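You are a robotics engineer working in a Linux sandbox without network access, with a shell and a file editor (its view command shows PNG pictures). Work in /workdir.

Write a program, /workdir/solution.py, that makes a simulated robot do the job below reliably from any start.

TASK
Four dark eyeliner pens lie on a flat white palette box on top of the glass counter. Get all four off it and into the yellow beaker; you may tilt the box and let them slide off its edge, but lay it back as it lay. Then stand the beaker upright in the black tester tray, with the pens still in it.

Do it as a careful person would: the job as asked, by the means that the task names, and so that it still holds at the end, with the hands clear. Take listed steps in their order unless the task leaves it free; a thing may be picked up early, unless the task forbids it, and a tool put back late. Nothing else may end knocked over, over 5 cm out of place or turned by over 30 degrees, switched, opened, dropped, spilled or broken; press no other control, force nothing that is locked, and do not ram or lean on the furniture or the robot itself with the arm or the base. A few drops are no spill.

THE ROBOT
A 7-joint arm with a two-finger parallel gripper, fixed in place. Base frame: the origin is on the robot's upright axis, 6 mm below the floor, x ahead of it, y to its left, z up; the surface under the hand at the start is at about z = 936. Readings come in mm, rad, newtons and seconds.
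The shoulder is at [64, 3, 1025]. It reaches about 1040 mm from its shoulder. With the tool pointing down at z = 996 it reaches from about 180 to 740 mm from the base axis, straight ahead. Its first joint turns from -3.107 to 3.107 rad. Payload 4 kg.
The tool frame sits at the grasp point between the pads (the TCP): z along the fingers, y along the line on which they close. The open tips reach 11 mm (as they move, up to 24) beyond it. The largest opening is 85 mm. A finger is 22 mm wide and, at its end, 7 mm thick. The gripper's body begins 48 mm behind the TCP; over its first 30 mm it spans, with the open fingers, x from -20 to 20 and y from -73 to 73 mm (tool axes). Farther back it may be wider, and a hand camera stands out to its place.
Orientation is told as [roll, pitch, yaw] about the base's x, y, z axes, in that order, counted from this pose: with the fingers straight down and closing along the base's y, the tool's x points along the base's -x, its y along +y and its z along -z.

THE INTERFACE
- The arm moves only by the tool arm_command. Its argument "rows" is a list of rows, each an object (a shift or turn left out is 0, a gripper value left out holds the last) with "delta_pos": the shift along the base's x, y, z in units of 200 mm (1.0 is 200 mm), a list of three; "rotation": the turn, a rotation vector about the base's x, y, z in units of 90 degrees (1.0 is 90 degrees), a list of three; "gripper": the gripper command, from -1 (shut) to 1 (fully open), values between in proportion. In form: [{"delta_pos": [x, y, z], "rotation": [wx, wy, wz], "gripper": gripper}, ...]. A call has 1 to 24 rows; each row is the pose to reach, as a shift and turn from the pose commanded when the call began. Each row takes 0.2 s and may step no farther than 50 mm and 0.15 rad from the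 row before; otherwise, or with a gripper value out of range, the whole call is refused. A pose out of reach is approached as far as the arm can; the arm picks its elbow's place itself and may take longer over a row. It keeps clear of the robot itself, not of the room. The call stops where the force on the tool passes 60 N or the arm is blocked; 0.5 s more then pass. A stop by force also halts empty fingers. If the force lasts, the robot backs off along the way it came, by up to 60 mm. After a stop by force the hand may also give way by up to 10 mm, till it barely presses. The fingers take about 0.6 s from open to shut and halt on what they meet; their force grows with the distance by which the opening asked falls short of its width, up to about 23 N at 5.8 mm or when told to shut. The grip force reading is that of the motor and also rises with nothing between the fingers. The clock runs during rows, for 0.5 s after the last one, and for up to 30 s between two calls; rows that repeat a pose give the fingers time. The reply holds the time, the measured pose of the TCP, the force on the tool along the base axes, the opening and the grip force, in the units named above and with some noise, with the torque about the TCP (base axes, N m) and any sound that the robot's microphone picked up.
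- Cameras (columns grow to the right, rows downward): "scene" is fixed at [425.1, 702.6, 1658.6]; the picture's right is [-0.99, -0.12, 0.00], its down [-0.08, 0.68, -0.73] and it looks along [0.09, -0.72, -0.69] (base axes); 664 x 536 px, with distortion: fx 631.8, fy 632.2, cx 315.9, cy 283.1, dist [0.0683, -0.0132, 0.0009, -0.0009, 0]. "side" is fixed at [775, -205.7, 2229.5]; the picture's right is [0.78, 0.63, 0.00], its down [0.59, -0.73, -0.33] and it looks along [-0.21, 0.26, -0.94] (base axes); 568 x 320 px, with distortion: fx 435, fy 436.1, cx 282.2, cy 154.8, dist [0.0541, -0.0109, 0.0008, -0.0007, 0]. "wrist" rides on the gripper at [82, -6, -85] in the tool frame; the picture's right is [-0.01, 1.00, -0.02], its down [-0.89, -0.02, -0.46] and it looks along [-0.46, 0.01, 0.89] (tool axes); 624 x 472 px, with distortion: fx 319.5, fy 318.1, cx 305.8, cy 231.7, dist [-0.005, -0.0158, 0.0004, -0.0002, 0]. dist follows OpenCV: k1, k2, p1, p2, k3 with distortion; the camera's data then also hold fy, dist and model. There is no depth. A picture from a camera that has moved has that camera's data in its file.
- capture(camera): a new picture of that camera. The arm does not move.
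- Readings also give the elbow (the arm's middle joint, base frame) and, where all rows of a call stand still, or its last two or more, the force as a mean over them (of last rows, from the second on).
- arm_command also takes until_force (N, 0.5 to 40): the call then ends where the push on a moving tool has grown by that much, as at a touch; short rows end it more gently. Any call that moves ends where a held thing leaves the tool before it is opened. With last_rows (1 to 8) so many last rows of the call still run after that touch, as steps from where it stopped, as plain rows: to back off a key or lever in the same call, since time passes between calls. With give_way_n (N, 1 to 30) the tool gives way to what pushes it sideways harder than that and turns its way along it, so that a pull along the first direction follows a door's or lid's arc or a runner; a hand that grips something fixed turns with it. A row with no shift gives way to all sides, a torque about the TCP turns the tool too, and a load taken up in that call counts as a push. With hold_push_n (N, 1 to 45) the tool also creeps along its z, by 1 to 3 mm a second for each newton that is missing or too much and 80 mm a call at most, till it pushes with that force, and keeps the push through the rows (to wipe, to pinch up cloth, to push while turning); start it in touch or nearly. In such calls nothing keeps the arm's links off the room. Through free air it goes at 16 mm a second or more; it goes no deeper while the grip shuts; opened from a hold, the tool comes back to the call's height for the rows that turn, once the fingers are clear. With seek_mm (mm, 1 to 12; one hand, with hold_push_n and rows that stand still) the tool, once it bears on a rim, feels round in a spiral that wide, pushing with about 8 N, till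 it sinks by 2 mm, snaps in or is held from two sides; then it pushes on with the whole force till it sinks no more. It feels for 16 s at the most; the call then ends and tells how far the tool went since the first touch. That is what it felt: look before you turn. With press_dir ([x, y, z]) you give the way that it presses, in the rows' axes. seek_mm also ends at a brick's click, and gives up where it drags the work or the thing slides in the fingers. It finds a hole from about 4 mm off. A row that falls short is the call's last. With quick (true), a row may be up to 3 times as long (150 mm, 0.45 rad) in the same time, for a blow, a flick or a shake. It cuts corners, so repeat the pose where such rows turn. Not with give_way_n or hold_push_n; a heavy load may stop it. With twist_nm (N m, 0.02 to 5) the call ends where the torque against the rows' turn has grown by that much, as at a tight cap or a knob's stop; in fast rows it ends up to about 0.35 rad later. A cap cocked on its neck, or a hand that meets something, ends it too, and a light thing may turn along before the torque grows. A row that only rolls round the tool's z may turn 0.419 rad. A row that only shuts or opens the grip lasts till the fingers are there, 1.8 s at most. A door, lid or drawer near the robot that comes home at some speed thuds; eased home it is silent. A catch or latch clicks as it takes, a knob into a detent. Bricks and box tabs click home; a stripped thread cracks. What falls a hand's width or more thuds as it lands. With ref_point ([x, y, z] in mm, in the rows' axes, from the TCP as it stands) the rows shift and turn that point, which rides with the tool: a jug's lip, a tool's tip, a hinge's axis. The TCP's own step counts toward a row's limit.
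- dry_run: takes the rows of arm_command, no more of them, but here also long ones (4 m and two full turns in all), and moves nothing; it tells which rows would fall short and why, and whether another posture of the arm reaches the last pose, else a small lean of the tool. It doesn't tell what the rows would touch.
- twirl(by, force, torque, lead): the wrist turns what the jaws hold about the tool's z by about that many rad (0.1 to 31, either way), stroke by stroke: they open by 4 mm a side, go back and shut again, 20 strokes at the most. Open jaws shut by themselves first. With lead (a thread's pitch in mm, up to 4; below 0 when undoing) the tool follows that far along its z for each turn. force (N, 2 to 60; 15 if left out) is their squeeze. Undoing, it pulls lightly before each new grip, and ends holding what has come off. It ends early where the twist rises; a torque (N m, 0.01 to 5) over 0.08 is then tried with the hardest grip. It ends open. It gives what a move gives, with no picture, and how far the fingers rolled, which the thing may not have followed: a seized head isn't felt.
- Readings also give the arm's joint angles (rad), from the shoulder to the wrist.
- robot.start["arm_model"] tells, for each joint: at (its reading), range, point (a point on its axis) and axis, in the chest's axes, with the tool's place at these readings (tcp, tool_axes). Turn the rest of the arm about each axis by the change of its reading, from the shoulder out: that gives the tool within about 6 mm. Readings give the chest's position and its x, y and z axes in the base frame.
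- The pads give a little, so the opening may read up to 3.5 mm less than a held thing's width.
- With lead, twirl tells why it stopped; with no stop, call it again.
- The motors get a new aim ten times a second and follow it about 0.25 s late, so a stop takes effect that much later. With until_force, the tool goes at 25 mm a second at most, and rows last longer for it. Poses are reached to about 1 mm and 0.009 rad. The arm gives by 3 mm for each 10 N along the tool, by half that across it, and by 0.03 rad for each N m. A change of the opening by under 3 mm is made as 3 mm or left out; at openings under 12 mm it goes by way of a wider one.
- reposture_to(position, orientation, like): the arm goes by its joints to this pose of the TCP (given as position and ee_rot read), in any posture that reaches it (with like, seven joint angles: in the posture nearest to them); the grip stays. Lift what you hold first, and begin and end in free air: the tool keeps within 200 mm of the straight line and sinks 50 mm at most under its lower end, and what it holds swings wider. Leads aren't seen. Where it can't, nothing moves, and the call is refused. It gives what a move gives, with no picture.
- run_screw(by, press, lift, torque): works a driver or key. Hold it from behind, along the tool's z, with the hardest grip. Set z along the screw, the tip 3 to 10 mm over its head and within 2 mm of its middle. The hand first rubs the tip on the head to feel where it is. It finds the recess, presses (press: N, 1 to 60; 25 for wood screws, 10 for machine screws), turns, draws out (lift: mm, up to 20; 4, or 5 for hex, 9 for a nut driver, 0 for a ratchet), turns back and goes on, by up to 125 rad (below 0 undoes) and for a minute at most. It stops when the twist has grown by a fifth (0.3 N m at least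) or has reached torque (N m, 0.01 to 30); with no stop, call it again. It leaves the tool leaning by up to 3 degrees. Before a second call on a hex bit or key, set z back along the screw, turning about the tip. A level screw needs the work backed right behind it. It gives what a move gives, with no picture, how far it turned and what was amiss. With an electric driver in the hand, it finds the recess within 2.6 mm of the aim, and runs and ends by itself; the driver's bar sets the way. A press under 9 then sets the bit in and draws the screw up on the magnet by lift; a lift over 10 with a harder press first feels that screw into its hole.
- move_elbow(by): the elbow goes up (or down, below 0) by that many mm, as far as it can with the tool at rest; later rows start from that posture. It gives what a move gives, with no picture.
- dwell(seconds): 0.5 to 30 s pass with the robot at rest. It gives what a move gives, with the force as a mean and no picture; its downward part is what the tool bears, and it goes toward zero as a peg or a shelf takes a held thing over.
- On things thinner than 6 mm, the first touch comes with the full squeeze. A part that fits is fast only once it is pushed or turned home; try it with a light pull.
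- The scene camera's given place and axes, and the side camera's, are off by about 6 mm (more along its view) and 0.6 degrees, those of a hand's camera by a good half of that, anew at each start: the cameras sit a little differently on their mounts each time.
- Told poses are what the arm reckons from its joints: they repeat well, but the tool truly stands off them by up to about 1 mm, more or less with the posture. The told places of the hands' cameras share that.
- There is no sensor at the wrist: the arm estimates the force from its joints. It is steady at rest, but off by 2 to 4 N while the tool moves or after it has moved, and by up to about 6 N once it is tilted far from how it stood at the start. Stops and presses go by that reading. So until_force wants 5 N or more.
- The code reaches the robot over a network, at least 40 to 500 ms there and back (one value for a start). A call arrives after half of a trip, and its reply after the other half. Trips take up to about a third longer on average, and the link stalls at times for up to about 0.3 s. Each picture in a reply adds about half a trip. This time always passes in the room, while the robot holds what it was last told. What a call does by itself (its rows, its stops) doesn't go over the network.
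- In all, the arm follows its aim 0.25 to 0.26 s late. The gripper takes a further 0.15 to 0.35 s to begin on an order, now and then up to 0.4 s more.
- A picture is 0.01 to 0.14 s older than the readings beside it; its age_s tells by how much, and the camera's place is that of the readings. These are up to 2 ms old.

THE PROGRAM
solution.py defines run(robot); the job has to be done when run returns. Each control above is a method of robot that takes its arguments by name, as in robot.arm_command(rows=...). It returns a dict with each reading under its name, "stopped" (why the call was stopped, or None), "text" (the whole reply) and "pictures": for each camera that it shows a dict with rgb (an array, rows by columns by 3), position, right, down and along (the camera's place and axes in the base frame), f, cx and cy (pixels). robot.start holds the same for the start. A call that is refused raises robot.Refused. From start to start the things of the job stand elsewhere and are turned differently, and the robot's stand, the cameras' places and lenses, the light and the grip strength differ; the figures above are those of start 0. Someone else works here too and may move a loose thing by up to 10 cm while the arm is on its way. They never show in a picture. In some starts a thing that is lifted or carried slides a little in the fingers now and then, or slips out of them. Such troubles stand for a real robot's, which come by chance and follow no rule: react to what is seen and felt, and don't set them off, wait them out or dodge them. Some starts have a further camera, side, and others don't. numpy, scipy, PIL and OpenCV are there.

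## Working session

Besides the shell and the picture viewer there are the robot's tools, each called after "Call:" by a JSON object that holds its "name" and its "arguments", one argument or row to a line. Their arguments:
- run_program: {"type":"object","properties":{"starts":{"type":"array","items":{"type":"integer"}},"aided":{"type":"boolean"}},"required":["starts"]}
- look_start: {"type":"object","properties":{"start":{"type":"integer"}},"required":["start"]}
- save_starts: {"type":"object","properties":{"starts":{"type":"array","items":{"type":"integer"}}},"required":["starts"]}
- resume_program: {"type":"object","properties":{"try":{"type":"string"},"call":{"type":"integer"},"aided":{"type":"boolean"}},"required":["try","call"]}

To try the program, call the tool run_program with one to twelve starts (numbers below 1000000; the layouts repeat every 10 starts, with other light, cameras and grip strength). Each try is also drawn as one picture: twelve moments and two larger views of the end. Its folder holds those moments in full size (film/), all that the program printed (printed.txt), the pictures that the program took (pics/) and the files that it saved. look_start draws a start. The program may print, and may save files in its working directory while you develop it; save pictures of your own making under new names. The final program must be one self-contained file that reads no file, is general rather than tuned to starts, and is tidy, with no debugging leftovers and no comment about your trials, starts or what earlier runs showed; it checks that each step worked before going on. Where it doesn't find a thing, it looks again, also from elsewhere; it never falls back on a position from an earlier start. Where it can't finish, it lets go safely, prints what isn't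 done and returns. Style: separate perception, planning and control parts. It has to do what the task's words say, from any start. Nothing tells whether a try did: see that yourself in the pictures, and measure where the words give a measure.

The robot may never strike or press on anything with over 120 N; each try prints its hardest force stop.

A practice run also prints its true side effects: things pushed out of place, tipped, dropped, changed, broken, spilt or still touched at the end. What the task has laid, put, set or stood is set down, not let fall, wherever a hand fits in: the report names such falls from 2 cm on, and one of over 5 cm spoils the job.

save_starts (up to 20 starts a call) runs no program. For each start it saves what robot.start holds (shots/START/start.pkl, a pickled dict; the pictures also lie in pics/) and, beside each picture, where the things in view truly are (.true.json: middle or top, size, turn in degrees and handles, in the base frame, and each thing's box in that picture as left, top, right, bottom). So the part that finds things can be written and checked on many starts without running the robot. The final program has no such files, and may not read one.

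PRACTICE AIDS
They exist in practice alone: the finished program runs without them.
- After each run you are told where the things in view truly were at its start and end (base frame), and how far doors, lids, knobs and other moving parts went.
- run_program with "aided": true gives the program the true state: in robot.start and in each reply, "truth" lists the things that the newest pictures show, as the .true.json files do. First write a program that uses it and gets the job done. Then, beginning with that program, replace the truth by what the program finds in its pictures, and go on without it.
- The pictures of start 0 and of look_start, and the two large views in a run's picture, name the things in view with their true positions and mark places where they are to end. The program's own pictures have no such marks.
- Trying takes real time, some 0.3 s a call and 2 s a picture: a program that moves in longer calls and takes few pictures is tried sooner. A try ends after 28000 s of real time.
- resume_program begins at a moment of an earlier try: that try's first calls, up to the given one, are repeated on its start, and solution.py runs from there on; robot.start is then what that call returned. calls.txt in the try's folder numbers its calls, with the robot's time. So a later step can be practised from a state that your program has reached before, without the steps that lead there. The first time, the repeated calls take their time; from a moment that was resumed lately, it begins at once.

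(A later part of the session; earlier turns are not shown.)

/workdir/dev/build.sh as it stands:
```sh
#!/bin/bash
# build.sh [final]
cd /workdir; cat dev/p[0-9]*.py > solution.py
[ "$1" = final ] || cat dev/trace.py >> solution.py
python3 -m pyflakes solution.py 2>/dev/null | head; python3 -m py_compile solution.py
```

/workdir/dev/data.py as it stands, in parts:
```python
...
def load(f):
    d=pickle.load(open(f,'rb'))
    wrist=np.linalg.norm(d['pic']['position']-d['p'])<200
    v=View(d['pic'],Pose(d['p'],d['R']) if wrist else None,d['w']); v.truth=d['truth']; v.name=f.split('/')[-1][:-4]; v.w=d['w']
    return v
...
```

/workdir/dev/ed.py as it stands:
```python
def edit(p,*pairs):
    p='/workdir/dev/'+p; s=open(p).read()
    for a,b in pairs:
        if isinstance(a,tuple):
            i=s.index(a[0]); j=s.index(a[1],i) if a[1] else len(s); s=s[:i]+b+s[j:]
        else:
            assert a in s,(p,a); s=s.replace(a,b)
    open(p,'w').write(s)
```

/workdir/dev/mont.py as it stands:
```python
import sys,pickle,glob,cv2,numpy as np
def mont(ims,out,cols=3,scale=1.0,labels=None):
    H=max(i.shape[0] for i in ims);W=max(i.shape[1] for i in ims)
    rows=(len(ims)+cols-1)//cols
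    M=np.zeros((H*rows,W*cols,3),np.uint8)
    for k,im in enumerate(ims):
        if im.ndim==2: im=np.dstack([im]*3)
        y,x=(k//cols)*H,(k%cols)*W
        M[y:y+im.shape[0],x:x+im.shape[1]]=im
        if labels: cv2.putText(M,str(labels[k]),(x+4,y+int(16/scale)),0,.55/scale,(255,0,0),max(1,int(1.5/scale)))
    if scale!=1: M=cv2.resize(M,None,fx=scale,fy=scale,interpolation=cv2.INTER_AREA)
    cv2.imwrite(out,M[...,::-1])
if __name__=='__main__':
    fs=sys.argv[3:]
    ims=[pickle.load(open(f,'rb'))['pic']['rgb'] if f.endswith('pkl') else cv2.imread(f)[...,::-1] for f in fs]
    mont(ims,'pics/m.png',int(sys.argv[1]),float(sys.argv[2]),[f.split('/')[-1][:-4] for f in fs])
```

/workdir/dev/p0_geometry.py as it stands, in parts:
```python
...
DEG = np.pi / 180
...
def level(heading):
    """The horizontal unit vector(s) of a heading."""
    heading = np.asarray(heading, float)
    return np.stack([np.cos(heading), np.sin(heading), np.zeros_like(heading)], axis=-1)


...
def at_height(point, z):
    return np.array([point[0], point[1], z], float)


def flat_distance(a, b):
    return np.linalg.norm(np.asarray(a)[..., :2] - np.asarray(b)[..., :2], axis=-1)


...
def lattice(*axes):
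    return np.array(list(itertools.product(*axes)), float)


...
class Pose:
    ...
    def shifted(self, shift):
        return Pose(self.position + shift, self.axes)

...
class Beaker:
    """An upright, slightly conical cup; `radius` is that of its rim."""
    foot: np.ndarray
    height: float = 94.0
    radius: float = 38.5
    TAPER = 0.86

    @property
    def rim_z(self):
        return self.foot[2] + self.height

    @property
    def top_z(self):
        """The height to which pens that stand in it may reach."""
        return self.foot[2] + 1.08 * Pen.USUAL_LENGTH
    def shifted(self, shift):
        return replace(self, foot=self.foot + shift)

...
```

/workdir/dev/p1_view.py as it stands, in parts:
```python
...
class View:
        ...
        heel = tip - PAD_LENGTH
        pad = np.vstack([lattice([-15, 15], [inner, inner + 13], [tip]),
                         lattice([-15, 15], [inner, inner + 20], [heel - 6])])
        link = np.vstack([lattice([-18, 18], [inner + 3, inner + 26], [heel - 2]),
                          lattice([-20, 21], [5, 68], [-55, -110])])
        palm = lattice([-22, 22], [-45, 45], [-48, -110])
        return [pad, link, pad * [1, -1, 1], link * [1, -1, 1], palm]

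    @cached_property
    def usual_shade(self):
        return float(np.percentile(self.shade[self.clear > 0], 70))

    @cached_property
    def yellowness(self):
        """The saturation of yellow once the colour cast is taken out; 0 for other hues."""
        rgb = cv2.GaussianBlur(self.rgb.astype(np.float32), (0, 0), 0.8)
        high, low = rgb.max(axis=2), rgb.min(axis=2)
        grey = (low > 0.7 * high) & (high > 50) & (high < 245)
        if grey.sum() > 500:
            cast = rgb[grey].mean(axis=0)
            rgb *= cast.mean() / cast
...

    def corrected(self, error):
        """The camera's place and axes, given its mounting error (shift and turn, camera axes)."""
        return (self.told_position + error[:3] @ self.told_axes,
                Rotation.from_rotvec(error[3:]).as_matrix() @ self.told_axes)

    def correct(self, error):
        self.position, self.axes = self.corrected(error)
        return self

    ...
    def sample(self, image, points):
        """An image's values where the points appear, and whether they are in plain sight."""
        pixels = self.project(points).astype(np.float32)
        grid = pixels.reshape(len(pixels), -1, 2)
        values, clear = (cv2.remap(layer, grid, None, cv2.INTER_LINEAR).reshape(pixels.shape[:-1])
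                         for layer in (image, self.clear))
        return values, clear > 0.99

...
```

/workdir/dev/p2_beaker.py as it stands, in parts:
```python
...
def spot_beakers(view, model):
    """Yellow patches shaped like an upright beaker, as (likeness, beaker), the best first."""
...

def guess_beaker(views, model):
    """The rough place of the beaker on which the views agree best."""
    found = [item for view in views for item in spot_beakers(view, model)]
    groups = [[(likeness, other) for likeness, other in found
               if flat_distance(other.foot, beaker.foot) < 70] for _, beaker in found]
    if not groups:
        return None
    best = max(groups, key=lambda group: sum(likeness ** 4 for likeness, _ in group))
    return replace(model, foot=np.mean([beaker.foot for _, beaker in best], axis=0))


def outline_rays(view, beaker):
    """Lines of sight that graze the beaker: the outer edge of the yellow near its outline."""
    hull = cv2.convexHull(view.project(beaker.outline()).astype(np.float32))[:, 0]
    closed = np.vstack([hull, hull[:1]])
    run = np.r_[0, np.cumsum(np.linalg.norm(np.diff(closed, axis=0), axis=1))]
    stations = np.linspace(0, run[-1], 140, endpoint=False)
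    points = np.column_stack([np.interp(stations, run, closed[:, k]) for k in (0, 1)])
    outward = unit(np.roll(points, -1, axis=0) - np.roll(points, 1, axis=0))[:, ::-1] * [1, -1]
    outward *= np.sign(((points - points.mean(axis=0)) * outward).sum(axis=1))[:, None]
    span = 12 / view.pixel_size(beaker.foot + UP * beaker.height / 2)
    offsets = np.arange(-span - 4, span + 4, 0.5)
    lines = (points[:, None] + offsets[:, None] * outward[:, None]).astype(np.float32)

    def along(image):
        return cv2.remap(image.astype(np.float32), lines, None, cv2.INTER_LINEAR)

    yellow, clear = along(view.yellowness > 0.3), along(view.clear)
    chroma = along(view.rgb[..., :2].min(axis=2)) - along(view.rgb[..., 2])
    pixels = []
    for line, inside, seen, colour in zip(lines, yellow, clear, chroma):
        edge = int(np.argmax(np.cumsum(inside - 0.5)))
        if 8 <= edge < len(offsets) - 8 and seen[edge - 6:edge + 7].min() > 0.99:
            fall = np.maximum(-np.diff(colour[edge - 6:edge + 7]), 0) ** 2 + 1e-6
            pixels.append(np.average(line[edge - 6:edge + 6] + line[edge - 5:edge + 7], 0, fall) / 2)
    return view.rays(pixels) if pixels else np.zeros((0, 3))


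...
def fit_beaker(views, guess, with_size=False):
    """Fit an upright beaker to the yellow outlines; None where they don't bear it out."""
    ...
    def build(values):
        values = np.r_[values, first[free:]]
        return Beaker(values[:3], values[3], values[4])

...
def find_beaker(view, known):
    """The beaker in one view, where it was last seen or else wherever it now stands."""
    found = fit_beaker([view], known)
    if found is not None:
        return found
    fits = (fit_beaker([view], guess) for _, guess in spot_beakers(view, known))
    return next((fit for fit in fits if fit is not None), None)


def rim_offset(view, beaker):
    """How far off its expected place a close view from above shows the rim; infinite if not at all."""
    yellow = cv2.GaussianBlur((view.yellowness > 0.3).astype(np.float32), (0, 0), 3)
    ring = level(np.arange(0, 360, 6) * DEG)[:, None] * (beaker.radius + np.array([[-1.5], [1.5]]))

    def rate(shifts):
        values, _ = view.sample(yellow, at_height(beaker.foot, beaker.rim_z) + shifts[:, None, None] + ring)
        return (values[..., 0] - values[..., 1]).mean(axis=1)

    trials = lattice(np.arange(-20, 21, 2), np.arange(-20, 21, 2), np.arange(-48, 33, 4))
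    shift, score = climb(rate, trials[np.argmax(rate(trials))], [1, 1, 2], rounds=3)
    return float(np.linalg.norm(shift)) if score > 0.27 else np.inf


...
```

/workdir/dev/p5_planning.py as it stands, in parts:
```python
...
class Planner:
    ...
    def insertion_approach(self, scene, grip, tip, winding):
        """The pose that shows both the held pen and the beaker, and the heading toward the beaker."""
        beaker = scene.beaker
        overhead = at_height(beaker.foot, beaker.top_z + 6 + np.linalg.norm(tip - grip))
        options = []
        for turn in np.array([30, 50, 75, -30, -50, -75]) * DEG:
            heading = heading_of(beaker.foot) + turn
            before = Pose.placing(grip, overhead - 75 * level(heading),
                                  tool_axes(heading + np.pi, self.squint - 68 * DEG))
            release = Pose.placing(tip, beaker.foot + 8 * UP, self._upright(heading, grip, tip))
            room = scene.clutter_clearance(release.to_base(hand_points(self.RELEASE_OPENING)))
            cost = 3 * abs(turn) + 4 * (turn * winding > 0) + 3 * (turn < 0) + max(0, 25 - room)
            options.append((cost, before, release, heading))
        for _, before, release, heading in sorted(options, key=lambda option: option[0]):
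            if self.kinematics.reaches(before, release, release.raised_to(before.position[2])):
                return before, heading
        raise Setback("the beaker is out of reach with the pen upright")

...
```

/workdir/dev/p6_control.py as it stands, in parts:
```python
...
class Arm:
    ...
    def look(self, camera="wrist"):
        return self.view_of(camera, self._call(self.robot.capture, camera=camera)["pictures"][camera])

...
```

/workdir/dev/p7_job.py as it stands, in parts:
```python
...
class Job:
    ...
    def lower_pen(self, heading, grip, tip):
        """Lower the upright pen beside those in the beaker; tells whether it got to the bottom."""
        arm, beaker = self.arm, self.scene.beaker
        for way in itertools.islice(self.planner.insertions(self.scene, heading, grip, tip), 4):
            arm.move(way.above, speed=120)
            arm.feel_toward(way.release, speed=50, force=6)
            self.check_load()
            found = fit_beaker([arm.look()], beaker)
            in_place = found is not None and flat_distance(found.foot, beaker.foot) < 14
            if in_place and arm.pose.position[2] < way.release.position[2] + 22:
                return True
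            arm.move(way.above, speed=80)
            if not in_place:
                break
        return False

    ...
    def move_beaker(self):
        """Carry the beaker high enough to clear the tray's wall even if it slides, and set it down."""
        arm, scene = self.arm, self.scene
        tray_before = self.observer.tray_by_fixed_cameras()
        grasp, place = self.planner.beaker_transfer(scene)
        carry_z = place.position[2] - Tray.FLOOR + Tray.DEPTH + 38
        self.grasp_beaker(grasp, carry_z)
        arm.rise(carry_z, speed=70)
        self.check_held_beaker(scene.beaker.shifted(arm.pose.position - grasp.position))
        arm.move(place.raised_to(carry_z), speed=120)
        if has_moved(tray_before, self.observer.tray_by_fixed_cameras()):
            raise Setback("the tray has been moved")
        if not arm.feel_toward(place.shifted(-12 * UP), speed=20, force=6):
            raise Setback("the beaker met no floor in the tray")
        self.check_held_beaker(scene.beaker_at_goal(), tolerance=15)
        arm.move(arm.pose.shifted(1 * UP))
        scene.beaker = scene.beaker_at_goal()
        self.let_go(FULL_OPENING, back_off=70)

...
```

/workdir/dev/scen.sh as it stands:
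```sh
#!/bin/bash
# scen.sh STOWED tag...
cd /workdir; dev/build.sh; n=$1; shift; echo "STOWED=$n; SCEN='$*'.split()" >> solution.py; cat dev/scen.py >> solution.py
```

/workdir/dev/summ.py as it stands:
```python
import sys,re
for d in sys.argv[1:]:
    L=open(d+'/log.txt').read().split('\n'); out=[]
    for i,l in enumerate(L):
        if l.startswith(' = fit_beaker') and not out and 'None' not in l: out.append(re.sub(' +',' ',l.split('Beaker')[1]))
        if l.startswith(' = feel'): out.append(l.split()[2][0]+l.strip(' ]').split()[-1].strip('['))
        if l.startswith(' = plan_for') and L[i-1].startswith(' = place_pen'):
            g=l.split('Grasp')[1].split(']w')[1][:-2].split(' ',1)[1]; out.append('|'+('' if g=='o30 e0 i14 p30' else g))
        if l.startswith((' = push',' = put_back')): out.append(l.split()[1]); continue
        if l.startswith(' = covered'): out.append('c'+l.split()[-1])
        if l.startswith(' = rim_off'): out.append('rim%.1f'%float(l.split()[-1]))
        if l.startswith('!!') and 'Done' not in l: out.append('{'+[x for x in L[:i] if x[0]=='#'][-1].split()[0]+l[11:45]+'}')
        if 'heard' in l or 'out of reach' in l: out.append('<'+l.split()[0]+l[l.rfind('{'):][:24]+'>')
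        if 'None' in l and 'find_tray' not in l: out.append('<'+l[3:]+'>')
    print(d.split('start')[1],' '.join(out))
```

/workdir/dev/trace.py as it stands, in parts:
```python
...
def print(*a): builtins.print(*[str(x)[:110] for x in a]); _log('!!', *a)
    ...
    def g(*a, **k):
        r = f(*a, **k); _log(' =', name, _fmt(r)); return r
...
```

View /workdir/pics/m.png

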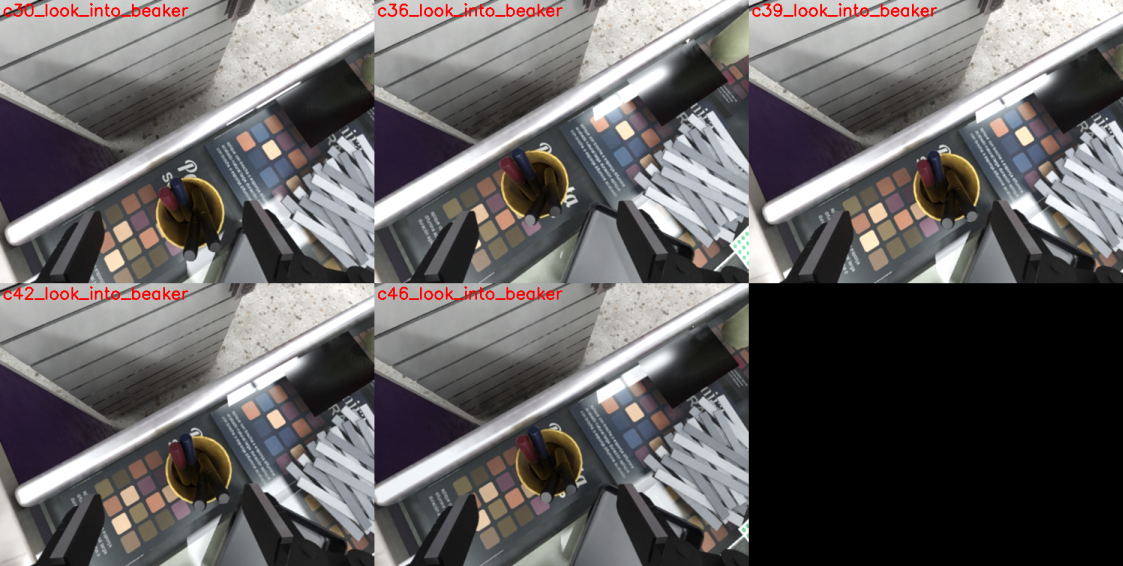

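```bash
cd /workdir && python3 - <<'E'
exec(open('/workdir/dev/ed.py').read())
edit('p2_beaker.py',
("def guess_beaker(",'''def spot_rim(view, model):
    """The beaker, shifted to where a view best shows a yellow ring of its rim's size."""
    ticks = np.arange(-150, 151, 2)
    shifts = lattice(ticks, ticks, [0]).reshape(len(ticks), len(ticks), 3)
    yellow, _ = view.sample(view.yellow, at_height(model.foot, model.rim_z) + shifts)
    off_rim = np.linalg.norm(shifts[50:-50, 50:-50], axis=2) - model.radius
    fit = cv2.filter2D(yellow, -1, -np.sign(off_rim) * (np.abs(off_rim) < 6))
    return model.shifted(shifts.reshape(-1, 3)[np.argmax(fit)])


def guess_beaker('''),
(("    found = fit_beaker([view], known)","    return next((fit for fit"),'''    guesses = [known, spot_rim(view, known)] + [guess for _, guess in spot_beakers(view, known)]
    fits = (fit_beaker([view], guess) for guess in guesses)
'''),
("along(view.yellowness > 0.3)","along(view.yellow)"),
("cv2.GaussianBlur((view.yellowness > 0.3).astype(np.float32), (0, 0), 3)","cv2.GaussianBlur(view.yellow, (0, 0), 3)"))
edit('p1_view.py',("    def corrected(self",'''    @cached_property
    def yellow(self):
        return (self.yellowness > 0.3).astype(np.float32)

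    def corrected(self'''))
E
cat > dev/t_bk2.py <<'E'
exec(open('/workdir/dev/data.py').read())
import re,collections
rng=np.random.default_rng(1); res=collections.defaultdict(list)
for r in sorted(sum((glob.glob(p) for p in sys.argv[1:]),[])):
    L=open(r+'/log.txt').read().split('\n'); last=None
    for l in L:
        if ' look c' in l: last=l.split()
        if l.startswith(' = find_beaker Beaker'):
            n=[float(x) for x in re.findall(r'-?\d+\.?\d*',l)]; B=Beaker(np.array(n[:3]),n[3],n[4])
            f=f'{r}/{last[2]}_{last[3]}.pkl'; v=load(f).correct(pickle.load(open(f,'rb'))['err'])
            for d in (22,45,100):
                s=d*level(rng.uniform(0,7)); g=find_beaker(v,B.shifted(s)); e=99 if g is None else flat_distance(g.foot,B.foot)
                res[last[3]].append(e)
                if e>3: print(f,s,e)
for k,v in res.items(): print(k,len(v),np.max(v))
E
python3 dev/t_bk2.py 'runs/015*' 'runs/013*'
```

```text
runs/013_start126/c13_insert_pen.pkl [-11.1  43.6   0. ] 49.49995742685597
runs/013_start126/c21_insert_pen.pkl [ 78.6 -61.8   0. ] 55.07694678323337
insert_pen 48 55.07694678323337
look_into_beaker 87 0.08129517075644638
grasp_beaker 27 0.08373069847109717
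```

```bash
cd /workdir && python3 - <<'E'
exec(open('/workdir/dev/ed.py').read())
edit('p0_geometry.py',("    radius: float = 38.5\n","    radius: float = 38.5\n    score: float = 0.0\n"))
edit('p2_beaker.py',
("        return None\n    return build(values)","        return None\n    return replace(build(values), score=agreeing.sum())"),
("    return next((fit for fit in fits if fit is not None), None)","    return max(filter(None, fits), key=lambda fit: fit.score, default=None)"))
E
python3 dev/t_bk2.py 'runs/013*' 'runs/010_start12[0-4]'; python3 dev/mont.py 3 0.6 runs/013_start126/c13*.pkl runs/013_start129/c13*.pkl runs/013_start129/c14*.pkl
```

```text
insert_pen 111 0.15409753202022713
look_into_beaker 159 0.08170480410259887
grasp_beaker 27 0.08724493242667741
```

View /workdir/pics/m.png

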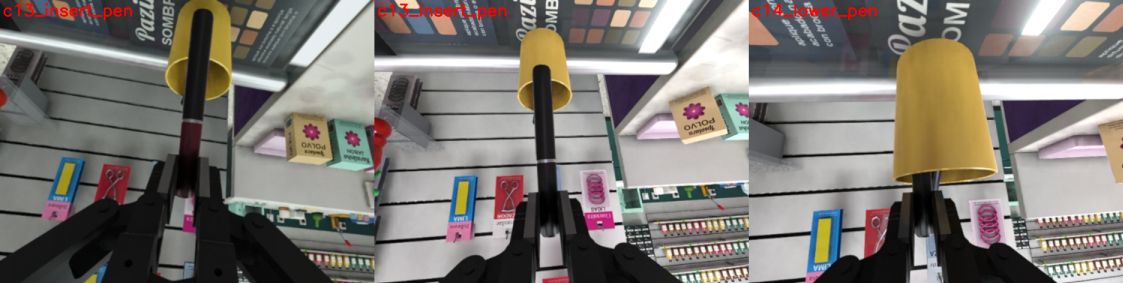

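```bash
cd /workdir && python3 - <<'E'
exec(open('/workdir/dev/ed.py').read())
edit('p5_planning.py',("self.squint - 68 * DEG","self.squint - 62 * DEG"))
edit('p7_job.py',("found = fit_beaker([arm.look()], beaker)","found = find_beaker(arm.look(), beaker)"))
E
dev/scen.sh 0 pdrop0.4 bmove_a bmove_late
```

```text
(no output)
```

Call:
{"name": "run_program", "arguments": {
  "starts": [40,42,44,47,49],
  "aided": true
}}

```text
start 40: the program ran to its end; ended at 293 s after 156 calls; force stops 0; side effects: none; picture: runs/016_start40/film.png
truly, at the start (base frame, mm): eyeliner middle [424.0, 133.0, 959.0], turned -141.0 degrees; staff beaker middle [713.0, 256.0, 983.0], turned -30.0 degrees; eyeliner middle [451.0, 154.0, 959.0], turned -141.0 degrees; eyeliner middle [477.0, 175.0, 958.0], turned -141.0 degrees; eyeliner middle [503.0, 196.0, 958.0], turned -141.0 degrees; tester tray top [609.0, 19.0, 940.0], turned -128.0 degrees; eyeshadow palette box middle [464.0, 164.0, 945.0], turned -141.0 degrees; price gun trigger middle [522.0, 349.0, 955.0], turned to -0.0 degrees (shut 0.0, open 16.0); price gun middle [518.0, 391.0, 994.0], turned -84.0 degrees; eyeshadow palette box middle [563.0, 88.0, 907.0], turned -141.0 degrees
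truly, at the end (base frame, mm): eyeliner middle [619.0, 23.0, 998.0], turned 100.0 degrees; staff beaker middle [610.0, 20.0, 986.0], turned -48.0 degrees; eyeliner middle [616.0, 10.0, 997.0], turned 73.0 degrees; eyeliner middle [622.0, 39.0, 1000.0], turned -32.0 degrees; eyeliner middle [606.0, 43.0, 1001.0], turned -41.0 degrees; black tester tray middle [609.0, 19.0, 950.0], turned -128.0 degrees; eyeshadow palette box middle [563.0, 88.0, 907.0], turned -141.0 degrees; emery board middle [718.0, -50.0, 938.0], turned -135.0 degrees; eyeshadow palette box middle [464.0, 164.0, 945.0], turned -141.0 degrees; emery board middle [725.0, -84.0, 940.0], turned -114.0 degrees; emery board middle [748.0, -62.0, 938.0], turned -138.0 degrees; emery board middle [744.0, -93.0, 940.0], turned -116.0 degrees; emery board middle [757.0, -79.0, 942.0], turned -141.0 degrees; emery board middle [758.0, -93.0, 938.0], turned -134.0 degrees; emery board middle [760.0, -107.0, 944.0], turned -111.0 degrees; emery board middle [761.0, -107.0, 940.0], turned -119.0 degrees
truly, parts that move: price gun trigger turns from 0 (shut) to 16 (open) degrees: -0 at the start, -0 to -0 on the way, -0 at the end; brush drawer slides from 0 (shut) to 304 (open) mm: 0 at the start, 0 to 0 on the way, 0 at the end
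Setback: scenario drop.
Setback: a closer look showed no pen where one was expected.
Done: the pens are in the beaker, and the beaker stands in the tray.

start 42: the program ran to its end; ended at 321 s after 146 calls; force stops 0; side effects: none; picture: runs/016_start42/film.png
truly, at the start (base frame, mm): eyeliner middle [394.0, 262.0, 947.0], turned -128.0 degrees; staff beaker middle [662.0, 408.0, 970.0], turned -71.0 degrees; eyeliner middle [417.0, 290.0, 946.0], turned -128.0 degrees; eyeliner middle [439.0, 319.0, 946.0], turned -128.0 degrees; eyeliner middle [461.0, 347.0, 945.0], turned -128.0 degrees; tester tray top [591.0, 207.0, 927.0], turned -117.0 degrees; eyeshadow palette box middle [423.0, 308.0, 932.0], turned -128.0 degrees; price gun middle [401.0, 561.0, 981.0], turned -61.0 degrees
truly, at the end (base frame, mm): eyeliner middle [583.0, 215.0, 982.0], turned 45.0 degrees; staff beaker middle [592.0, 208.0, 974.0], turned -84.0 degrees; eyeliner middle [599.0, 221.0, 982.0], turned 107.0 degrees; eyeliner middle [614.0, 203.0, 985.0], turned -112.0 degrees; eyeliner middle [604.0, 191.0, 983.0], turned -93.0 degrees; tester tray top [591.0, 207.0, 927.0], turned -117.0 degrees; black tester tray middle [591.0, 207.0, 936.0], turned -117.0 degrees; eyeshadow palette box middle [531.0, 261.0, 894.0], turned -128.0 degrees; eyeshadow palette box middle [423.0, 308.0, 932.0], turned -128.0 degrees; emery board middle [716.0, 150.0, 924.0], turned -117.0 degrees; emery board middle [728.0, 128.0, 927.0], turned -101.0 degrees; emery board middle [745.0, 141.0, 924.0], turned -118.0 degrees; emery board middle [749.0, 125.0, 927.0], turned -103.0 degrees; emery board middle [759.0, 142.0, 929.0], turned -128.0 degrees; emery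 board middle [762.0, 128.0, 924.0], turned -120.0 degrees; emery board middle [769.0, 114.0, 931.0], turned -98.0 degrees
truly, parts that move: price gun trigger turns from 0 (shut) to 16 (open) degrees: -0 at the start, -0 to -0 on the way, -0 at the end; brush drawer slides from 0 (shut) to 304 (open) mm: 0 at the start, 0 to 0 on the way, 0 at the end
Setback: scenario drop.
Done: the pens are in the beaker, and the beaker stands in the tray.

start 44: the program ran to its end; ended at 361 s after 167 calls; force stops 0; side effects: none; picture: runs/016_start44/film.png
truly, at the start (base frame, mm): eyeliner middle [418.0, 116.0, 947.0], turned -141.0 degrees; staff beaker middle [748.0, 146.0, 968.0], turned 113.0 degrees; eyeliner middle [446.0, 139.0, 946.0], turned -141.0 degrees; eyeliner middle [474.0, 162.0, 946.0], turned -141.0 degrees; eyeliner middle [502.0, 185.0, 945.0], turned -141.0 degrees; tester tray top [618.0, 47.0, 927.0], turned -136.0 degrees; eyeshadow palette box middle [458.0, 153.0, 932.0], turned -141.0 degrees; price gun trigger middle [520.0, 426.0, 942.0], turned to -0.0 degrees (shut 0.0, open 16.0); price gun middle [502.0, 464.0, 981.0], turned -65.0 degrees; eyeshadow palette box middle [549.0, 83.0, 893.0], turned -141.0 degrees; black tester tray middle [618.0, 47.0, 937.0], turned -136.0 degrees
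truly, at the end (base frame, mm): eyeliner middle [602.0, 48.0, 985.0], turned 90.0 degrees; staff beaker middle [616.0, 46.0, 972.0], turned 102.0 degrees; eyeliner middle [621.0, 52.0, 984.0], turned 84.0 degrees; eyeliner middle [621.0, 30.0, 987.0], turned 81.0 degrees; eyeliner middle [625.0, 66.0, 988.0], turned -48.0 degrees; tester tray top [618.0, 46.0, 927.0], turned -136.0 degrees; black tester tray middle [618.0, 46.0, 937.0], turned -136.0 degrees; eyeshadow palette box middle [549.0, 83.0, 893.0], turned -141.0 degrees; eyeshadow palette box middle [458.0, 153.0, 932.0], turned -141.0 degrees; emery board middle [726.0, -25.0, 924.0], turned -127.0 degrees; emery board middle [716.0, -88.0, 926.0], turned -113.0 degrees; emery board middle [736.0, -79.0, 924.0], turned -130.0 degrees; emery board middle [749.0, -82.0, 928.0], turned -141.0 degrees; emery board middle [737.0, -96.0, 926.0], turned -116.0 degrees; eyeshadow palette box middle [693.0, 197.0, 893.0], turned -141.0 degrees; emery board middle [750.0, -96.0, 924.0], turned -133.0 degrees
truly, parts that move: price gun trigger turns from 0 (shut) to 16 (open) degrees: -0 at the start, -0 to -0 on the way, -0 at the end; brush drawer slides from 0 (shut) to 304 (open) mm: 0 at the start, 0 to 0 on the way, 0 at the end
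Setback: scenario drop.
Setback: the held beaker is not where it should be.
Done: the pens are in the beaker, and the beaker stands in the tray.

start 47: the program ran to its end; ended at 283 s after 149 calls; force stops 0; side effects: none; picture: runs/016_start47/film.png
truly, at the start (base frame, mm): eyeliner middle [397.0, 126.0, 958.0], turned -137.0 degrees; staff beaker middle [659.0, 226.0, 978.0], turned 28.0 degrees; eyeliner middle [422.0, 149.0, 957.0], turned -137.0 degrees; eyeliner middle [448.0, 172.0, 957.0], turned -137.0 degrees; eyeliner middle [473.0, 196.0, 956.0], turned -137.0 degrees; tester tray top [586.0, 41.0, 938.0], turned -133.0 degrees; eyeshadow palette box middle [435.0, 161.0, 943.0], turned -137.0 degrees; price gun middle [444.0, 431.0, 992.0], turned -54.0 degrees; price gun trigger middle [469.0, 396.0, 953.0], turned to -0.0 degrees (shut 0.0, open 16.0); eyeshadow palette box middle [537.0, 93.0, 906.0], turned -137.0 degrees; black tester tray middle [586.0, 41.0, 948.0], turned -133.0 degrees
truly, at the end (base frame, mm): eyeliner middle [594.0, 59.0, 998.0], turned 107.0 degrees; staff beaker middle [586.0, 41.0, 982.0], turned 13.0 degrees; eyeliner middle [602.0, 29.0, 998.0], turned 92.0 degrees; eyeliner middle [596.0, 46.0, 996.0], turned 112.0 degrees; eyeliner middle [588.0, 25.0, 996.0], turned -94.0 degrees; tester tray top [586.0, 41.0, 938.0], turned -133.0 degrees; black tester tray middle [586.0, 41.0, 948.0], turned -133.0 degrees; eyeshadow palette box middle [537.0, 93.0, 906.0], turned -137.0 degrees; eyeshadow palette box middle [435.0, 161.0, 943.0], turned -137.0 degrees; emery board middle [714.0, -43.0, 935.0], turned -124.0 degrees; emery board middle [710.0, -68.0, 938.0], turned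 -110.0 degrees; emery board middle [729.0, -59.0, 935.0], turned -127.0 degrees; emery board middle [731.0, -75.0, 938.0], turned -112.0 degrees; emery board middle [743.0, -60.0, 940.0], turned -137.0 degrees; emery board middle [744.0, -74.0, 935.0], turned -130.0 degrees; emery board middle [748.0, -88.0, 943.0], turned -107.0 degrees
truly, parts that move: price gun trigger turns from 0 (shut) to 16 (open) degrees: -0 at the start, -0 to -0 on the way, -0 at the end; brush drawer slides from 0 (shut) to 304 (open) mm: 0 at the start, 0 to 0 on the way, 0 at the end
Setback: scenario drop.
Done: the pens are in the beaker, and the beaker stands in the tray.

start 49: the program ran to its end; ended at 320 s after 173 calls; force stops 0; side effects: none; picture: runs/016_start49/film.png
truly, at the start (base frame, mm): eyeliner middle [463.0, 142.0, 949.0], turned -137.0 degrees; staff beaker middle [815.0, 227.0, 969.0], turned 65.0 degrees; eyeliner middle [491.0, 168.0, 948.0], turned -137.0 degrees; eyeliner middle [519.0, 195.0, 948.0], turned -137.0 degrees; eyeliner middle [547.0, 221.0, 947.0], turned -137.0 degrees; tester tray top [682.0, 67.0, 928.0], turned -104.0 degrees; eyeshadow palette box middle [501.0, 186.0, 933.0], turned -137.0 degrees; eyeshadow palette box middle [597.0, 127.0, 895.0], turned -137.0 degrees; black tester tray middle [682.0, 67.0, 938.0], turned -104.0 degrees
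truly, at the end (base frame, mm): eyeliner middle [690.0, 62.0, 986.0], turned 107.0 degrees; staff beaker middle [682.0, 68.0, 972.0], turned 56.0 degrees; eyeliner middle [687.0, 83.0, 988.0], turned 110.0 degrees; eyeliner middle [673.0, 50.0, 990.0], turned 110.0 degrees; eyeliner middle [697.0, 74.0, 989.0], turned -71.0 degrees; black tester tray middle [682.0, 67.0, 938.0], turned -104.0 degrees; eyeshadow palette box middle [597.0, 127.0, 895.0], turned -137.0 degrees; emery board middle [777.0, -6.0, 925.0], turned -123.0 degrees; emery board middle [773.0, -31.0, 927.0], turned -109.0 degrees; emery board middle [791.0, -22.0, 925.0], turned -126.0 degrees; emery board middle [805.0, -23.0, 929.0], turned -136.0 degrees; emery board middle [794.0, -38.0, 927.0], turned -111.0 degrees; eyeshadow palette box middle [500.0, 185.0, 933.0], turned -137.0 degrees; emery board middle [807.0, -37.0, 925.0], turned -129.0 degrees; emery board middle [811.0, -51.0, 932.0], turned -106.0 degrees; emery board middle [824.0, -35.0, 929.0], turned -139.0 degrees
truly, parts that move: price gun trigger turns from 0 (shut) to 16 (open) degrees: -0 at the start, -0 to -0 on the way, -0 at the end; brush drawer slides from 0 (shut) to 304 (open) mm: 0 at the start, 0 to 0 on the way, 0 at the end
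Setback: scenario drop.
Setback: the pen is not between the fingers.
Setback: the arm stopped in row 4: the held thing left the tool.
Done: the pens are in the beaker, and the beaker stands in the tray.
```

```bash
cd /workdir && python3 dev/summ.py runs/016*
```

```text
40 [712. 253.9 937.8]h90.7r39.7 | T12.6 {#20 SCEN bmove_a} {#20 SCEN pdrop0.4} {#22 scenario drop.} put_back <fit_beaker None> c1 |o30 e0 i14 p45 T13.2 {#41 SCEN bmove_late} F-1. <fit_beaker None> <fit_beaker None> F0.1 c95 <locate_pen None> {#62 a closer look showed no pen where} c98 | T12.5 F-0.3 c183 | T12.6 F0.2 <fit_beaker None> c244 |o30 e1 i14 p30 T12.2 F-1. <fit_beaker None> c277 F-0.1 rim0.3 rim1.1 T12.3 rim2.3 c313
42 [661.5 407.7 919.6]h96.2r40.3 | T12.4 {#20 SCEN bmove_a} {#20 SCEN pdrop0.4} {#22 scenario drop.} put_back <fit_beaker None> c1 |o30 e0 i14 p45 T11.6 {#40 SCEN bmove_late} F0.4 F-0.9 c67 | T12.7 F0.5 c108 | T11.3 F-0.5 c172 |o30 e1 i14 p30 T13.1 F0.2 c195 F-0.4 rim0.5 rim1.9 T12.5 rim1.9 c209
44 [747.8 146.1 920. ]h92.7r36.4 | T11.7 {#20 SCEN bmove_a} {#20 SCEN pdrop0.4} {#22 scenario drop.} put_back <fit_beaker None> c3 | T10.9 {#40 SCEN bmove_late} F-0.4 <fit_beaker None> F0.5 c67 | T12.4 F-0.1 c142 | T11.9 F-0.4 c177 | T10.3 F0.5 c241 F-1. rim0.7 rim35.5 {#135 the held beaker is not where it s} T37.7 put_back c239 F-0.2 rim0.7 rim1.1 T12. rim1.0 c263
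47 [658.9 226. 931.7]h90.2r37.9 | T10.6 {#19 SCEN bmove_a} {#19 SCEN pdrop0.4} {#21 scenario drop.} put_back <fit_beaker None> c0 | T11.4 {#40 SCEN bmove_late} F0.8 <fit_beaker None> F0.5 c68 | T11.4 F0.3 c123 | T11.7 F-0.7 c182 |o30 e1 i14 p30 T10.6 F-0.9 c230 F-0.6 rim0.4 rim1.1 T11.9 rim1.7 c276
49 [814.8 225.6 927.2]h87.9r35.5 | T11.8 {#20 SCEN bmove_a} {#20 SCEN pdrop0.4} {#22 scenario drop.} put_back <fit_beaker None> c0 | T13.7 {#40 SCEN bmove_late} F-0.9 F-0.6 c41 | T12.8 {#65 the pen is not between the finger} put_back c37 | T12.6 F0.7 c86 | T10.1 {#100 the arm stopped in row 4: the hel} put_back c91 | T7.2 F-0.3 c166 | T11.1 F-1.1 <fit_beaker None> c208 F-0.6 rim0.8 rim1.4 T10.7 rim1.3 c236
```

```bash
cd /workdir && sed -i 's/Tray.DEPTH + 38/Tray.DEPTH + 45/' dev/p7_job.py; dev/scen.sh 0 adjacent pdrop0.75 bmove_a bmove_b bmove_c
```

```text
(no output)
```

Call:
{"name": "run_program", "arguments": {
  "starts": [41,43,45,46],
  "aided": true
}}

```text
start 41: the program ran to its end; ended at 365 s after 193 calls; force stops 0; side effects: none; picture: runs/017_start41/film.png
truly, at the start (base frame, mm): eyeliner middle [450.0, 137.0, 949.0], turned -139.0 degrees; staff beaker middle [700.0, 325.0, 973.0], turned 165.0 degrees; eyeliner middle [477.0, 160.0, 948.0], turned -139.0 degrees; eyeliner middle [504.0, 184.0, 948.0], turned -139.0 degrees; eyeliner middle [531.0, 207.0, 947.0], turned -139.0 degrees; tester tray top [651.0, 27.0, 929.0], turned -133.0 degrees
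truly, at the end (base frame, mm): eyeliner middle [637.0, 351.0, 931.0], turned 30.0 degrees; staff beaker middle [700.0, 325.0, 973.0], turned 165.0 degrees; eyeliner middle [706.0, 331.0, 985.0], turned 131.0 degrees; eyeliner middle [505.0, 184.0, 948.0], turned -139.0 degrees; eyeliner middle [516.0, 195.0, 947.0], turned -140.0 degrees; tester tray top [651.0, 27.0, 929.0], turned -133.0 degrees; eyeshadow palette box middle [490.0, 172.0, 934.0], turned -139.0 degrees; eyeshadow palette box middle [588.0, 104.0, 895.0], turned -139.0 degrees; price gun trigger middle [567.0, 461.0, 944.0], turned to -0.0 degrees (shut 0.0, open 16.0); price gun middle [542.0, 495.0, 983.0], turned -54.0 degrees; black tester tray middle [651.0, 27.0, 939.0], turned -133.0 degrees; eyeshadow palette box middle [725.0, 221.0, 895.0], turned -139.0 degrees; brush drawer middle [342.0, 426.0, 794.0], slid to 0.0 (shut 0.0, open 304.0); face powder box middle [683.0, 534.0, 977.0], turned -49.0 degrees; emery board middle [760.0, -38.0, 926.0], turned -126.0 degrees; soap box middle [624.0, 615.0, 977.0], turned -49.0 degrees
truly, parts that move: price gun trigger turns from 0 (shut) to 16 (open) degrees: -0 at the start, -0 to -0 on the way, -0 at the end; brush drawer slides from 0 (shut) to 304 (open) mm: 0 at the start, 0 to 0 on the way, 0 at the end
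Setback: scenario adjacent.
Setback: a closer look showed no pen where one was expected.
Setback: a closer look showed no pen where one was expected.
Setback: the pen is not between the fingers.
Setback: scenario drop.
Setback: a closer look showed no pen where one was expected.
Setback: a closer look showed no pen where one was expected.
Setback: the pen is not between the fingers.
Setback: a closer look showed no pen where one was expected.
Setback: the pen is not between the fingers.
Setback: a closer look showed no pen where one was expected.
Setback: the pen is not between the fingers.
Setback: a closer look showed no pen where one was expected.
Not done: only 1 of 4 pens are known to be in the beaker.
Not done: the beaker was not seen standing in the tray.

start 43: the program ran to its end; ended at 398 s after 209 calls; force stops 0; side effects: none; picture: runs/017_start43/film.png
truly, at the start (base frame, mm): eyeliner middle [367.0, 155.0, 958.0], turned -133.0 degrees; staff beaker middle [681.0, 279.0, 980.0], turned 12.0 degrees; eyeliner middle [394.0, 183.0, 958.0], turned -133.0 degrees; eyeliner middle [420.0, 212.0, 957.0], turned -133.0 degrees; eyeliner middle [446.0, 240.0, 956.0], turned -133.0 degrees; tester tray top [574.0, 83.0, 937.0], turned -115.0 degrees; black tester tray middle [574.0, 83.0, 947.0], turned -115.0 degrees; eyeshadow palette box middle [402.0, 201.0, 942.0], turned -133.0 degrees; eyeshadow palette box middle [503.0, 149.0, 904.0], turned -133.0 degrees; nail sticker sheet middle [667.0, -102.0, 933.0], its own corners [[658.0, -67.0, 933.0], [631.0, -99.0, 933.0], [677.0, -138.0, 933.0], [704.0, -106.0, 933.0]], 100% lying open
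truly, at the end (base frame, mm): eyeliner middle [577.0, 87.0, 994.0], turned 179.0 degrees; staff beaker middle [573.0, 84.0, 984.0], turned 3.0 degrees; eyeliner middle [568.0, 96.0, 998.0], turned 53.0 degrees; eyeliner middle [583.0, 76.0, 995.0], turned -85.0 degrees; eyeliner middle [578.0, 105.0, 998.0], turned 118.0 degrees; tester tray top [574.0, 83.0, 937.0], turned -115.0 degrees; black tester tray middle [574.0, 83.0, 947.0], turned -115.0 degrees; eyeshadow palette box middle [503.0, 149.0, 904.0], turned -133.0 degrees; emery board middle [690.0, 27.0, 934.0], turned -120.0 degrees; emery board middle [688.0, 3.0, 936.0], turned -105.0 degrees; eyeshadow palette box middle [403.0, 202.0, 942.0], turned -133.0 degrees; emery board middle [706.0, 13.0, 934.0], turned -122.0 degrees; emery board middle [709.0, -3.0, 936.0], turned -108.0 degrees; emery board middle [719.0, 13.0, 938.0], turned -133.0 degrees; emery board middle [722.0, -1.0, 934.0], turned -125.0 degrees; emery board middle [726.0, -14.0, 941.0], turned -102.0 degrees
truly, parts that move: price gun trigger turns from 0 (shut) to 16 (open) degrees: -0 at the start, -0 to -0 on the way, -0 at the end; brush drawer slides from 0 (shut) to 304 (open) mm: 0 at the start, 0 to 0 on the way, 0 at the end
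Setback: scenario adjacent.
Setback: scenario drop.
Setback: a closer look showed no pen where one was expected.
Setback: a closer look showed no pen where one was expected.
Done: the pens are in the beaker, and the beaker stands in the tray.

start 45: the program ran to its end; ended at 336 s after 184 calls; force stops 0; side effects: none; picture: runs/017_start45/film.png
truly, at the start (base frame, mm): eyeliner middle [420.0, 134.0, 954.0], turned -141.0 degrees; staff beaker middle [730.0, 174.0, 979.0], turned 82.0 degrees; eyeliner middle [448.0, 157.0, 953.0], turned -141.0 degrees; eyeliner middle [477.0, 180.0, 953.0], turned -141.0 degrees; eyeliner middle [509.0, 206.0, 952.0], turned -141.0 degrees; tester tray top [606.0, 35.0, 934.0], turned -126.0 degrees; black tester tray middle [606.0, 35.0, 943.0], turned -126.0 degrees; nail sticker sheet middle [680.0, -167.0, 931.0], its own corners [[675.0, -131.0, 930.0], [644.0, -159.0, 930.0], [684.0, -203.0, 930.0], [716.0, -175.0, 930.0]], 100% lying open
truly, at the end (base frame, mm): eyeliner middle [618.0, 36.0, 990.0], turned 90.0 degrees; staff beaker middle [605.0, 35.0, 983.0], turned 64.0 degrees; eyeliner middle [609.0, 15.0, 990.0], turned 73.0 degrees; eyeliner middle [607.0, 46.0, 987.0], turned 116.0 degrees; eyeliner middle [596.0, 37.0, 988.0], turned -175.0 degrees; tester tray top [606.0, 35.0, 934.0], turned -126.0 degrees; black tester tray middle [606.0, 35.0, 943.0], turned -126.0 degrees; emery board middle [687.0, -36.0, 931.0], turned 47.0 degrees; eyeshadow palette box middle [552.0, 105.0, 901.0], turned -141.0 degrees; emery board middle [717.0, -45.0, 931.0], turned -125.0 degrees; emery board middle [715.0, -66.0, 933.0], turned -113.0 degrees; eyeshadow palette box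 middle [458.0, 175.0, 939.0], turned -141.0 degrees; emery board middle [735.0, -74.0, 933.0], turned -116.0 degrees; emery board middle [747.0, -61.0, 935.0], turned -141.0 degrees; emery board middle [748.0, -75.0, 931.0], turned -133.0 degrees; emery board middle [751.0, -89.0, 938.0], turned -110.0 degrees
truly, parts that move: price gun trigger turns from 0 (shut) to 16 (open) degrees: -0 at the start, -0 to -0 on the way, -0 at the end; brush drawer slides from 0 (shut) to 304 (open) mm: 0 at the start, 0 to 0 on the way, 0 at the end
Setback: scenario adjacent.
Setback: scenario drop.
Done: the pens are in the beaker, and the beaker stands in the tray.

start 46: the program ran to its end; ended at 349 s after 188 calls; force stops 0; side effects: none; picture: runs/017_start46/film.png
truly, at the start (base frame, mm): eyeliner middle [375.0, 187.0, 953.0], turned -132.0 degrees; staff beaker middle [632.0, 305.0, 976.0], turned 37.0 degrees; eyeliner middle [401.0, 216.0, 953.0], turned -132.0 degrees; eyeliner middle [426.0, 245.0, 952.0], turned -132.0 degrees; eyeliner middle [452.0, 274.0, 952.0], turned -132.0 degrees; tester tray top [582.0, 158.0, 932.0], turned -127.0 degrees; eyeshadow palette box middle [409.0, 234.0, 937.0], turned -132.0 degrees; price gun trigger middle [360.0, 486.0, 947.0], turned to -0.0 degrees (shut 0.0, open 16.0); price gun middle [368.0, 528.0, 986.0], turned -101.0 degrees; brush drawer middle [221.0, 470.0, 797.0], slid to 0.0 (shut 0.0, open 304.0)
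truly, at the end (base frame, mm): eyeliner middle [629.0, 318.0, 987.0], turned 98.0 degrees; staff beaker middle [632.0, 305.0, 976.0], turned 37.0 degrees; eyeliner middle [644.0, 314.0, 989.0], turned 89.0 degrees; eyeliner middle [426.0, 245.0, 952.0], turned -131.0 degrees; eyeliner middle [436.0, 257.0, 952.0], turned -132.0 degrees; tester tray top [582.0, 158.0, 932.0], turned -127.0 degrees; eyeshadow palette box middle [409.0, 234.0, 937.0], turned -132.0 degrees; eyeshadow palette box middle [510.0, 185.0, 899.0], turned -132.0 degrees; price gun trigger middle [360.0, 486.0, 947.0], turned to -0.0 degrees (shut 0.0, open 16.0); black tester tray middle [582.0, 158.0, 942.0], turned -127.0 degrees; price gun middle [368.0, 528.0, 986.0], turned -101.0 degrees; eyeshadow palette box middle [629.0, 320.0, 898.0], turned -132.0 degrees; face powder box middle [547.0, 630.0, 980.0], turned -36.0 degrees; emery board middle [675.0, 58.0, 929.0], turned -107.0 degrees; emery board middle [702.0, 82.0, 929.0], turned -107.0 degrees; emery board middle [698.0, 44.0, 931.0], turned -104.0 degrees
truly, parts that move: price gun trigger turns from 0 (shut) to 16 (open) degrees: -0 at the start, -0 to -0 on the way, -0 at the end; brush drawer slides from 0 (shut) to 304 (open) mm: 0 at the start, 0 to 0 on the way, 0 at the end
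Setback: scenario adjacent.
Setback: scenario drop.
Setback: a closer look showed no pen where one was expected.
Setback: a closer look showed no pen where one was expected.
Setback: a closer look showed no pen where one was expected.
Setback: a closer look showed no pen where one was expected.
Setback: a closer look showed no pen where one was expected.
Setback: a closer look showed no pen where one was expected.
Setback: a closer look showed no pen where one was expected.
Setback: a closer look showed no pen where one was expected.
Not done: only 2 of 4 pens are known to be in the beaker.
Not done: the beaker was not seen standing in the tray.
```

```bash
cd /workdir && python3 dev/summ.py runs/017* | sed 's/<fit_beaker None> //g'
```

```text
41 [698.5 324.9 926.9]h94.6r40.0 | T12.4 {#20 SCEN bmove_a} {#20 SCEN adjacent} T7.6 {#25 scenario adjacent.} put_back c6 {#38 a closer look showed no pen where} c4 {#47 a closer look showed no pen where} c4 | T12.6 {#59 the pen is not between the finger} put_back c2 | T12.5 {#74 SCEN bmove_b} {#74 SCEN pdrop0.75} <#75{'heard': 'thud'}> {#76 scenario drop.} put_back c4 {#87 a closer look showed no pen where} c3 | T12.9 {#102 SCEN bmove_c} F0.4 c93 {#119 a closer look showed no pen where} c93 |o36 e0 i14 p30 T50.3 {#132 the pen is not between the finger} put_back c97 {#143 a closer look showed no pen where} c96 |o36 e0 i28 p30 T32.2 {#157 the pen is not between the finger} put_back c96 {#167 a closer look showed no pen where} c96 |o36 e0 i14 p30 T47.8 {#182 the pen is not between the finger} put_back c97 {#192 a closer look showed no pen where} {#193: only 1 of 4 pens are known to be} {#193: the beaker was not seen standing}
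43 [680.6 281.9 929.8]h97.9r39.0 | T11. {#19 SCEN bmove_a} {#19 SCEN adjacent} T6. {#24 scenario adjacent.} put_back c1 | T12.3 {#43 SCEN bmove_b} {#43 SCEN pdrop0.75} <#44{'heard': 'thud'}> {#45 scenario drop.} put_back c0 | T11.9 {#62 SCEN bmove_c} F0.1 c93 {#79 a closer look showed no pen where} c94 | T13.1 F-0.2 push_pen_free c93 {#104 a closer look showed no pen where} c93 |o30 e1 i14 p30 T11.7 F0.2 c162 | T11.6 F-0.3 c257 |o36 e1 i14 p45 T9.2 F0. c290 F0.4 rim0.4 rim1.5 T12.4 rim1.8 c241
45 [729.7 174.6 927. ]h100.8r39.7 | T13.9 {#20 SCEN bmove_a} {#20 SCEN adjacent} T4.8 {#25 scenario adjacent.} put_back c0 | T12.6 {#44 SCEN bmove_b} {#44 SCEN pdrop0.75} <#45{'heard': 'thud'}> {#46 scenario drop.} put_back c0 | T12.9 {#63 SCEN bmove_c} F-0.3 c39 | T13. F0.2 push_pen_free c38 | T11.3 F0.4 c83 | T13.3 F-1. c136 |o19 e1 i14 p30 T12.4 F0. c176 F0.1 rim0.6 rim0.4 T12.9 rim1.2 c208
46 [631.7 302.8 924.2]h100.1r40.5 | T10.2 {#20 SCEN bmove_a} {#20 SCEN adjacent} T7.8 {#25 scenario adjacent.} put_back c0 | T10.4 {#44 SCEN bmove_b} {#44 SCEN pdrop0.75} <#45{'heard': 'thud'}> {#46 scenario drop.} put_back c0 {#58 a closer look showed no pen where} c0 |o30 e0 i14 p15 T8.4 {#71 SCEN bmove_c} F0.2 c91 | T10.7 F0.7 c149 {#108 a closer look showed no pen where} c148 {#124 a closer look showed no pen where} c154 {#137 a closer look showed no pen where} c155 {#149 a closer look showed no pen where} c152 {#158 a closer look showed no pen where} c153 {#174 a closer look showed no pen where} c152 {#187 a closer look showed no pen where} {#188: only 2 of 4 pens are known to be} {#188: the beaker was not seen standing}
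```

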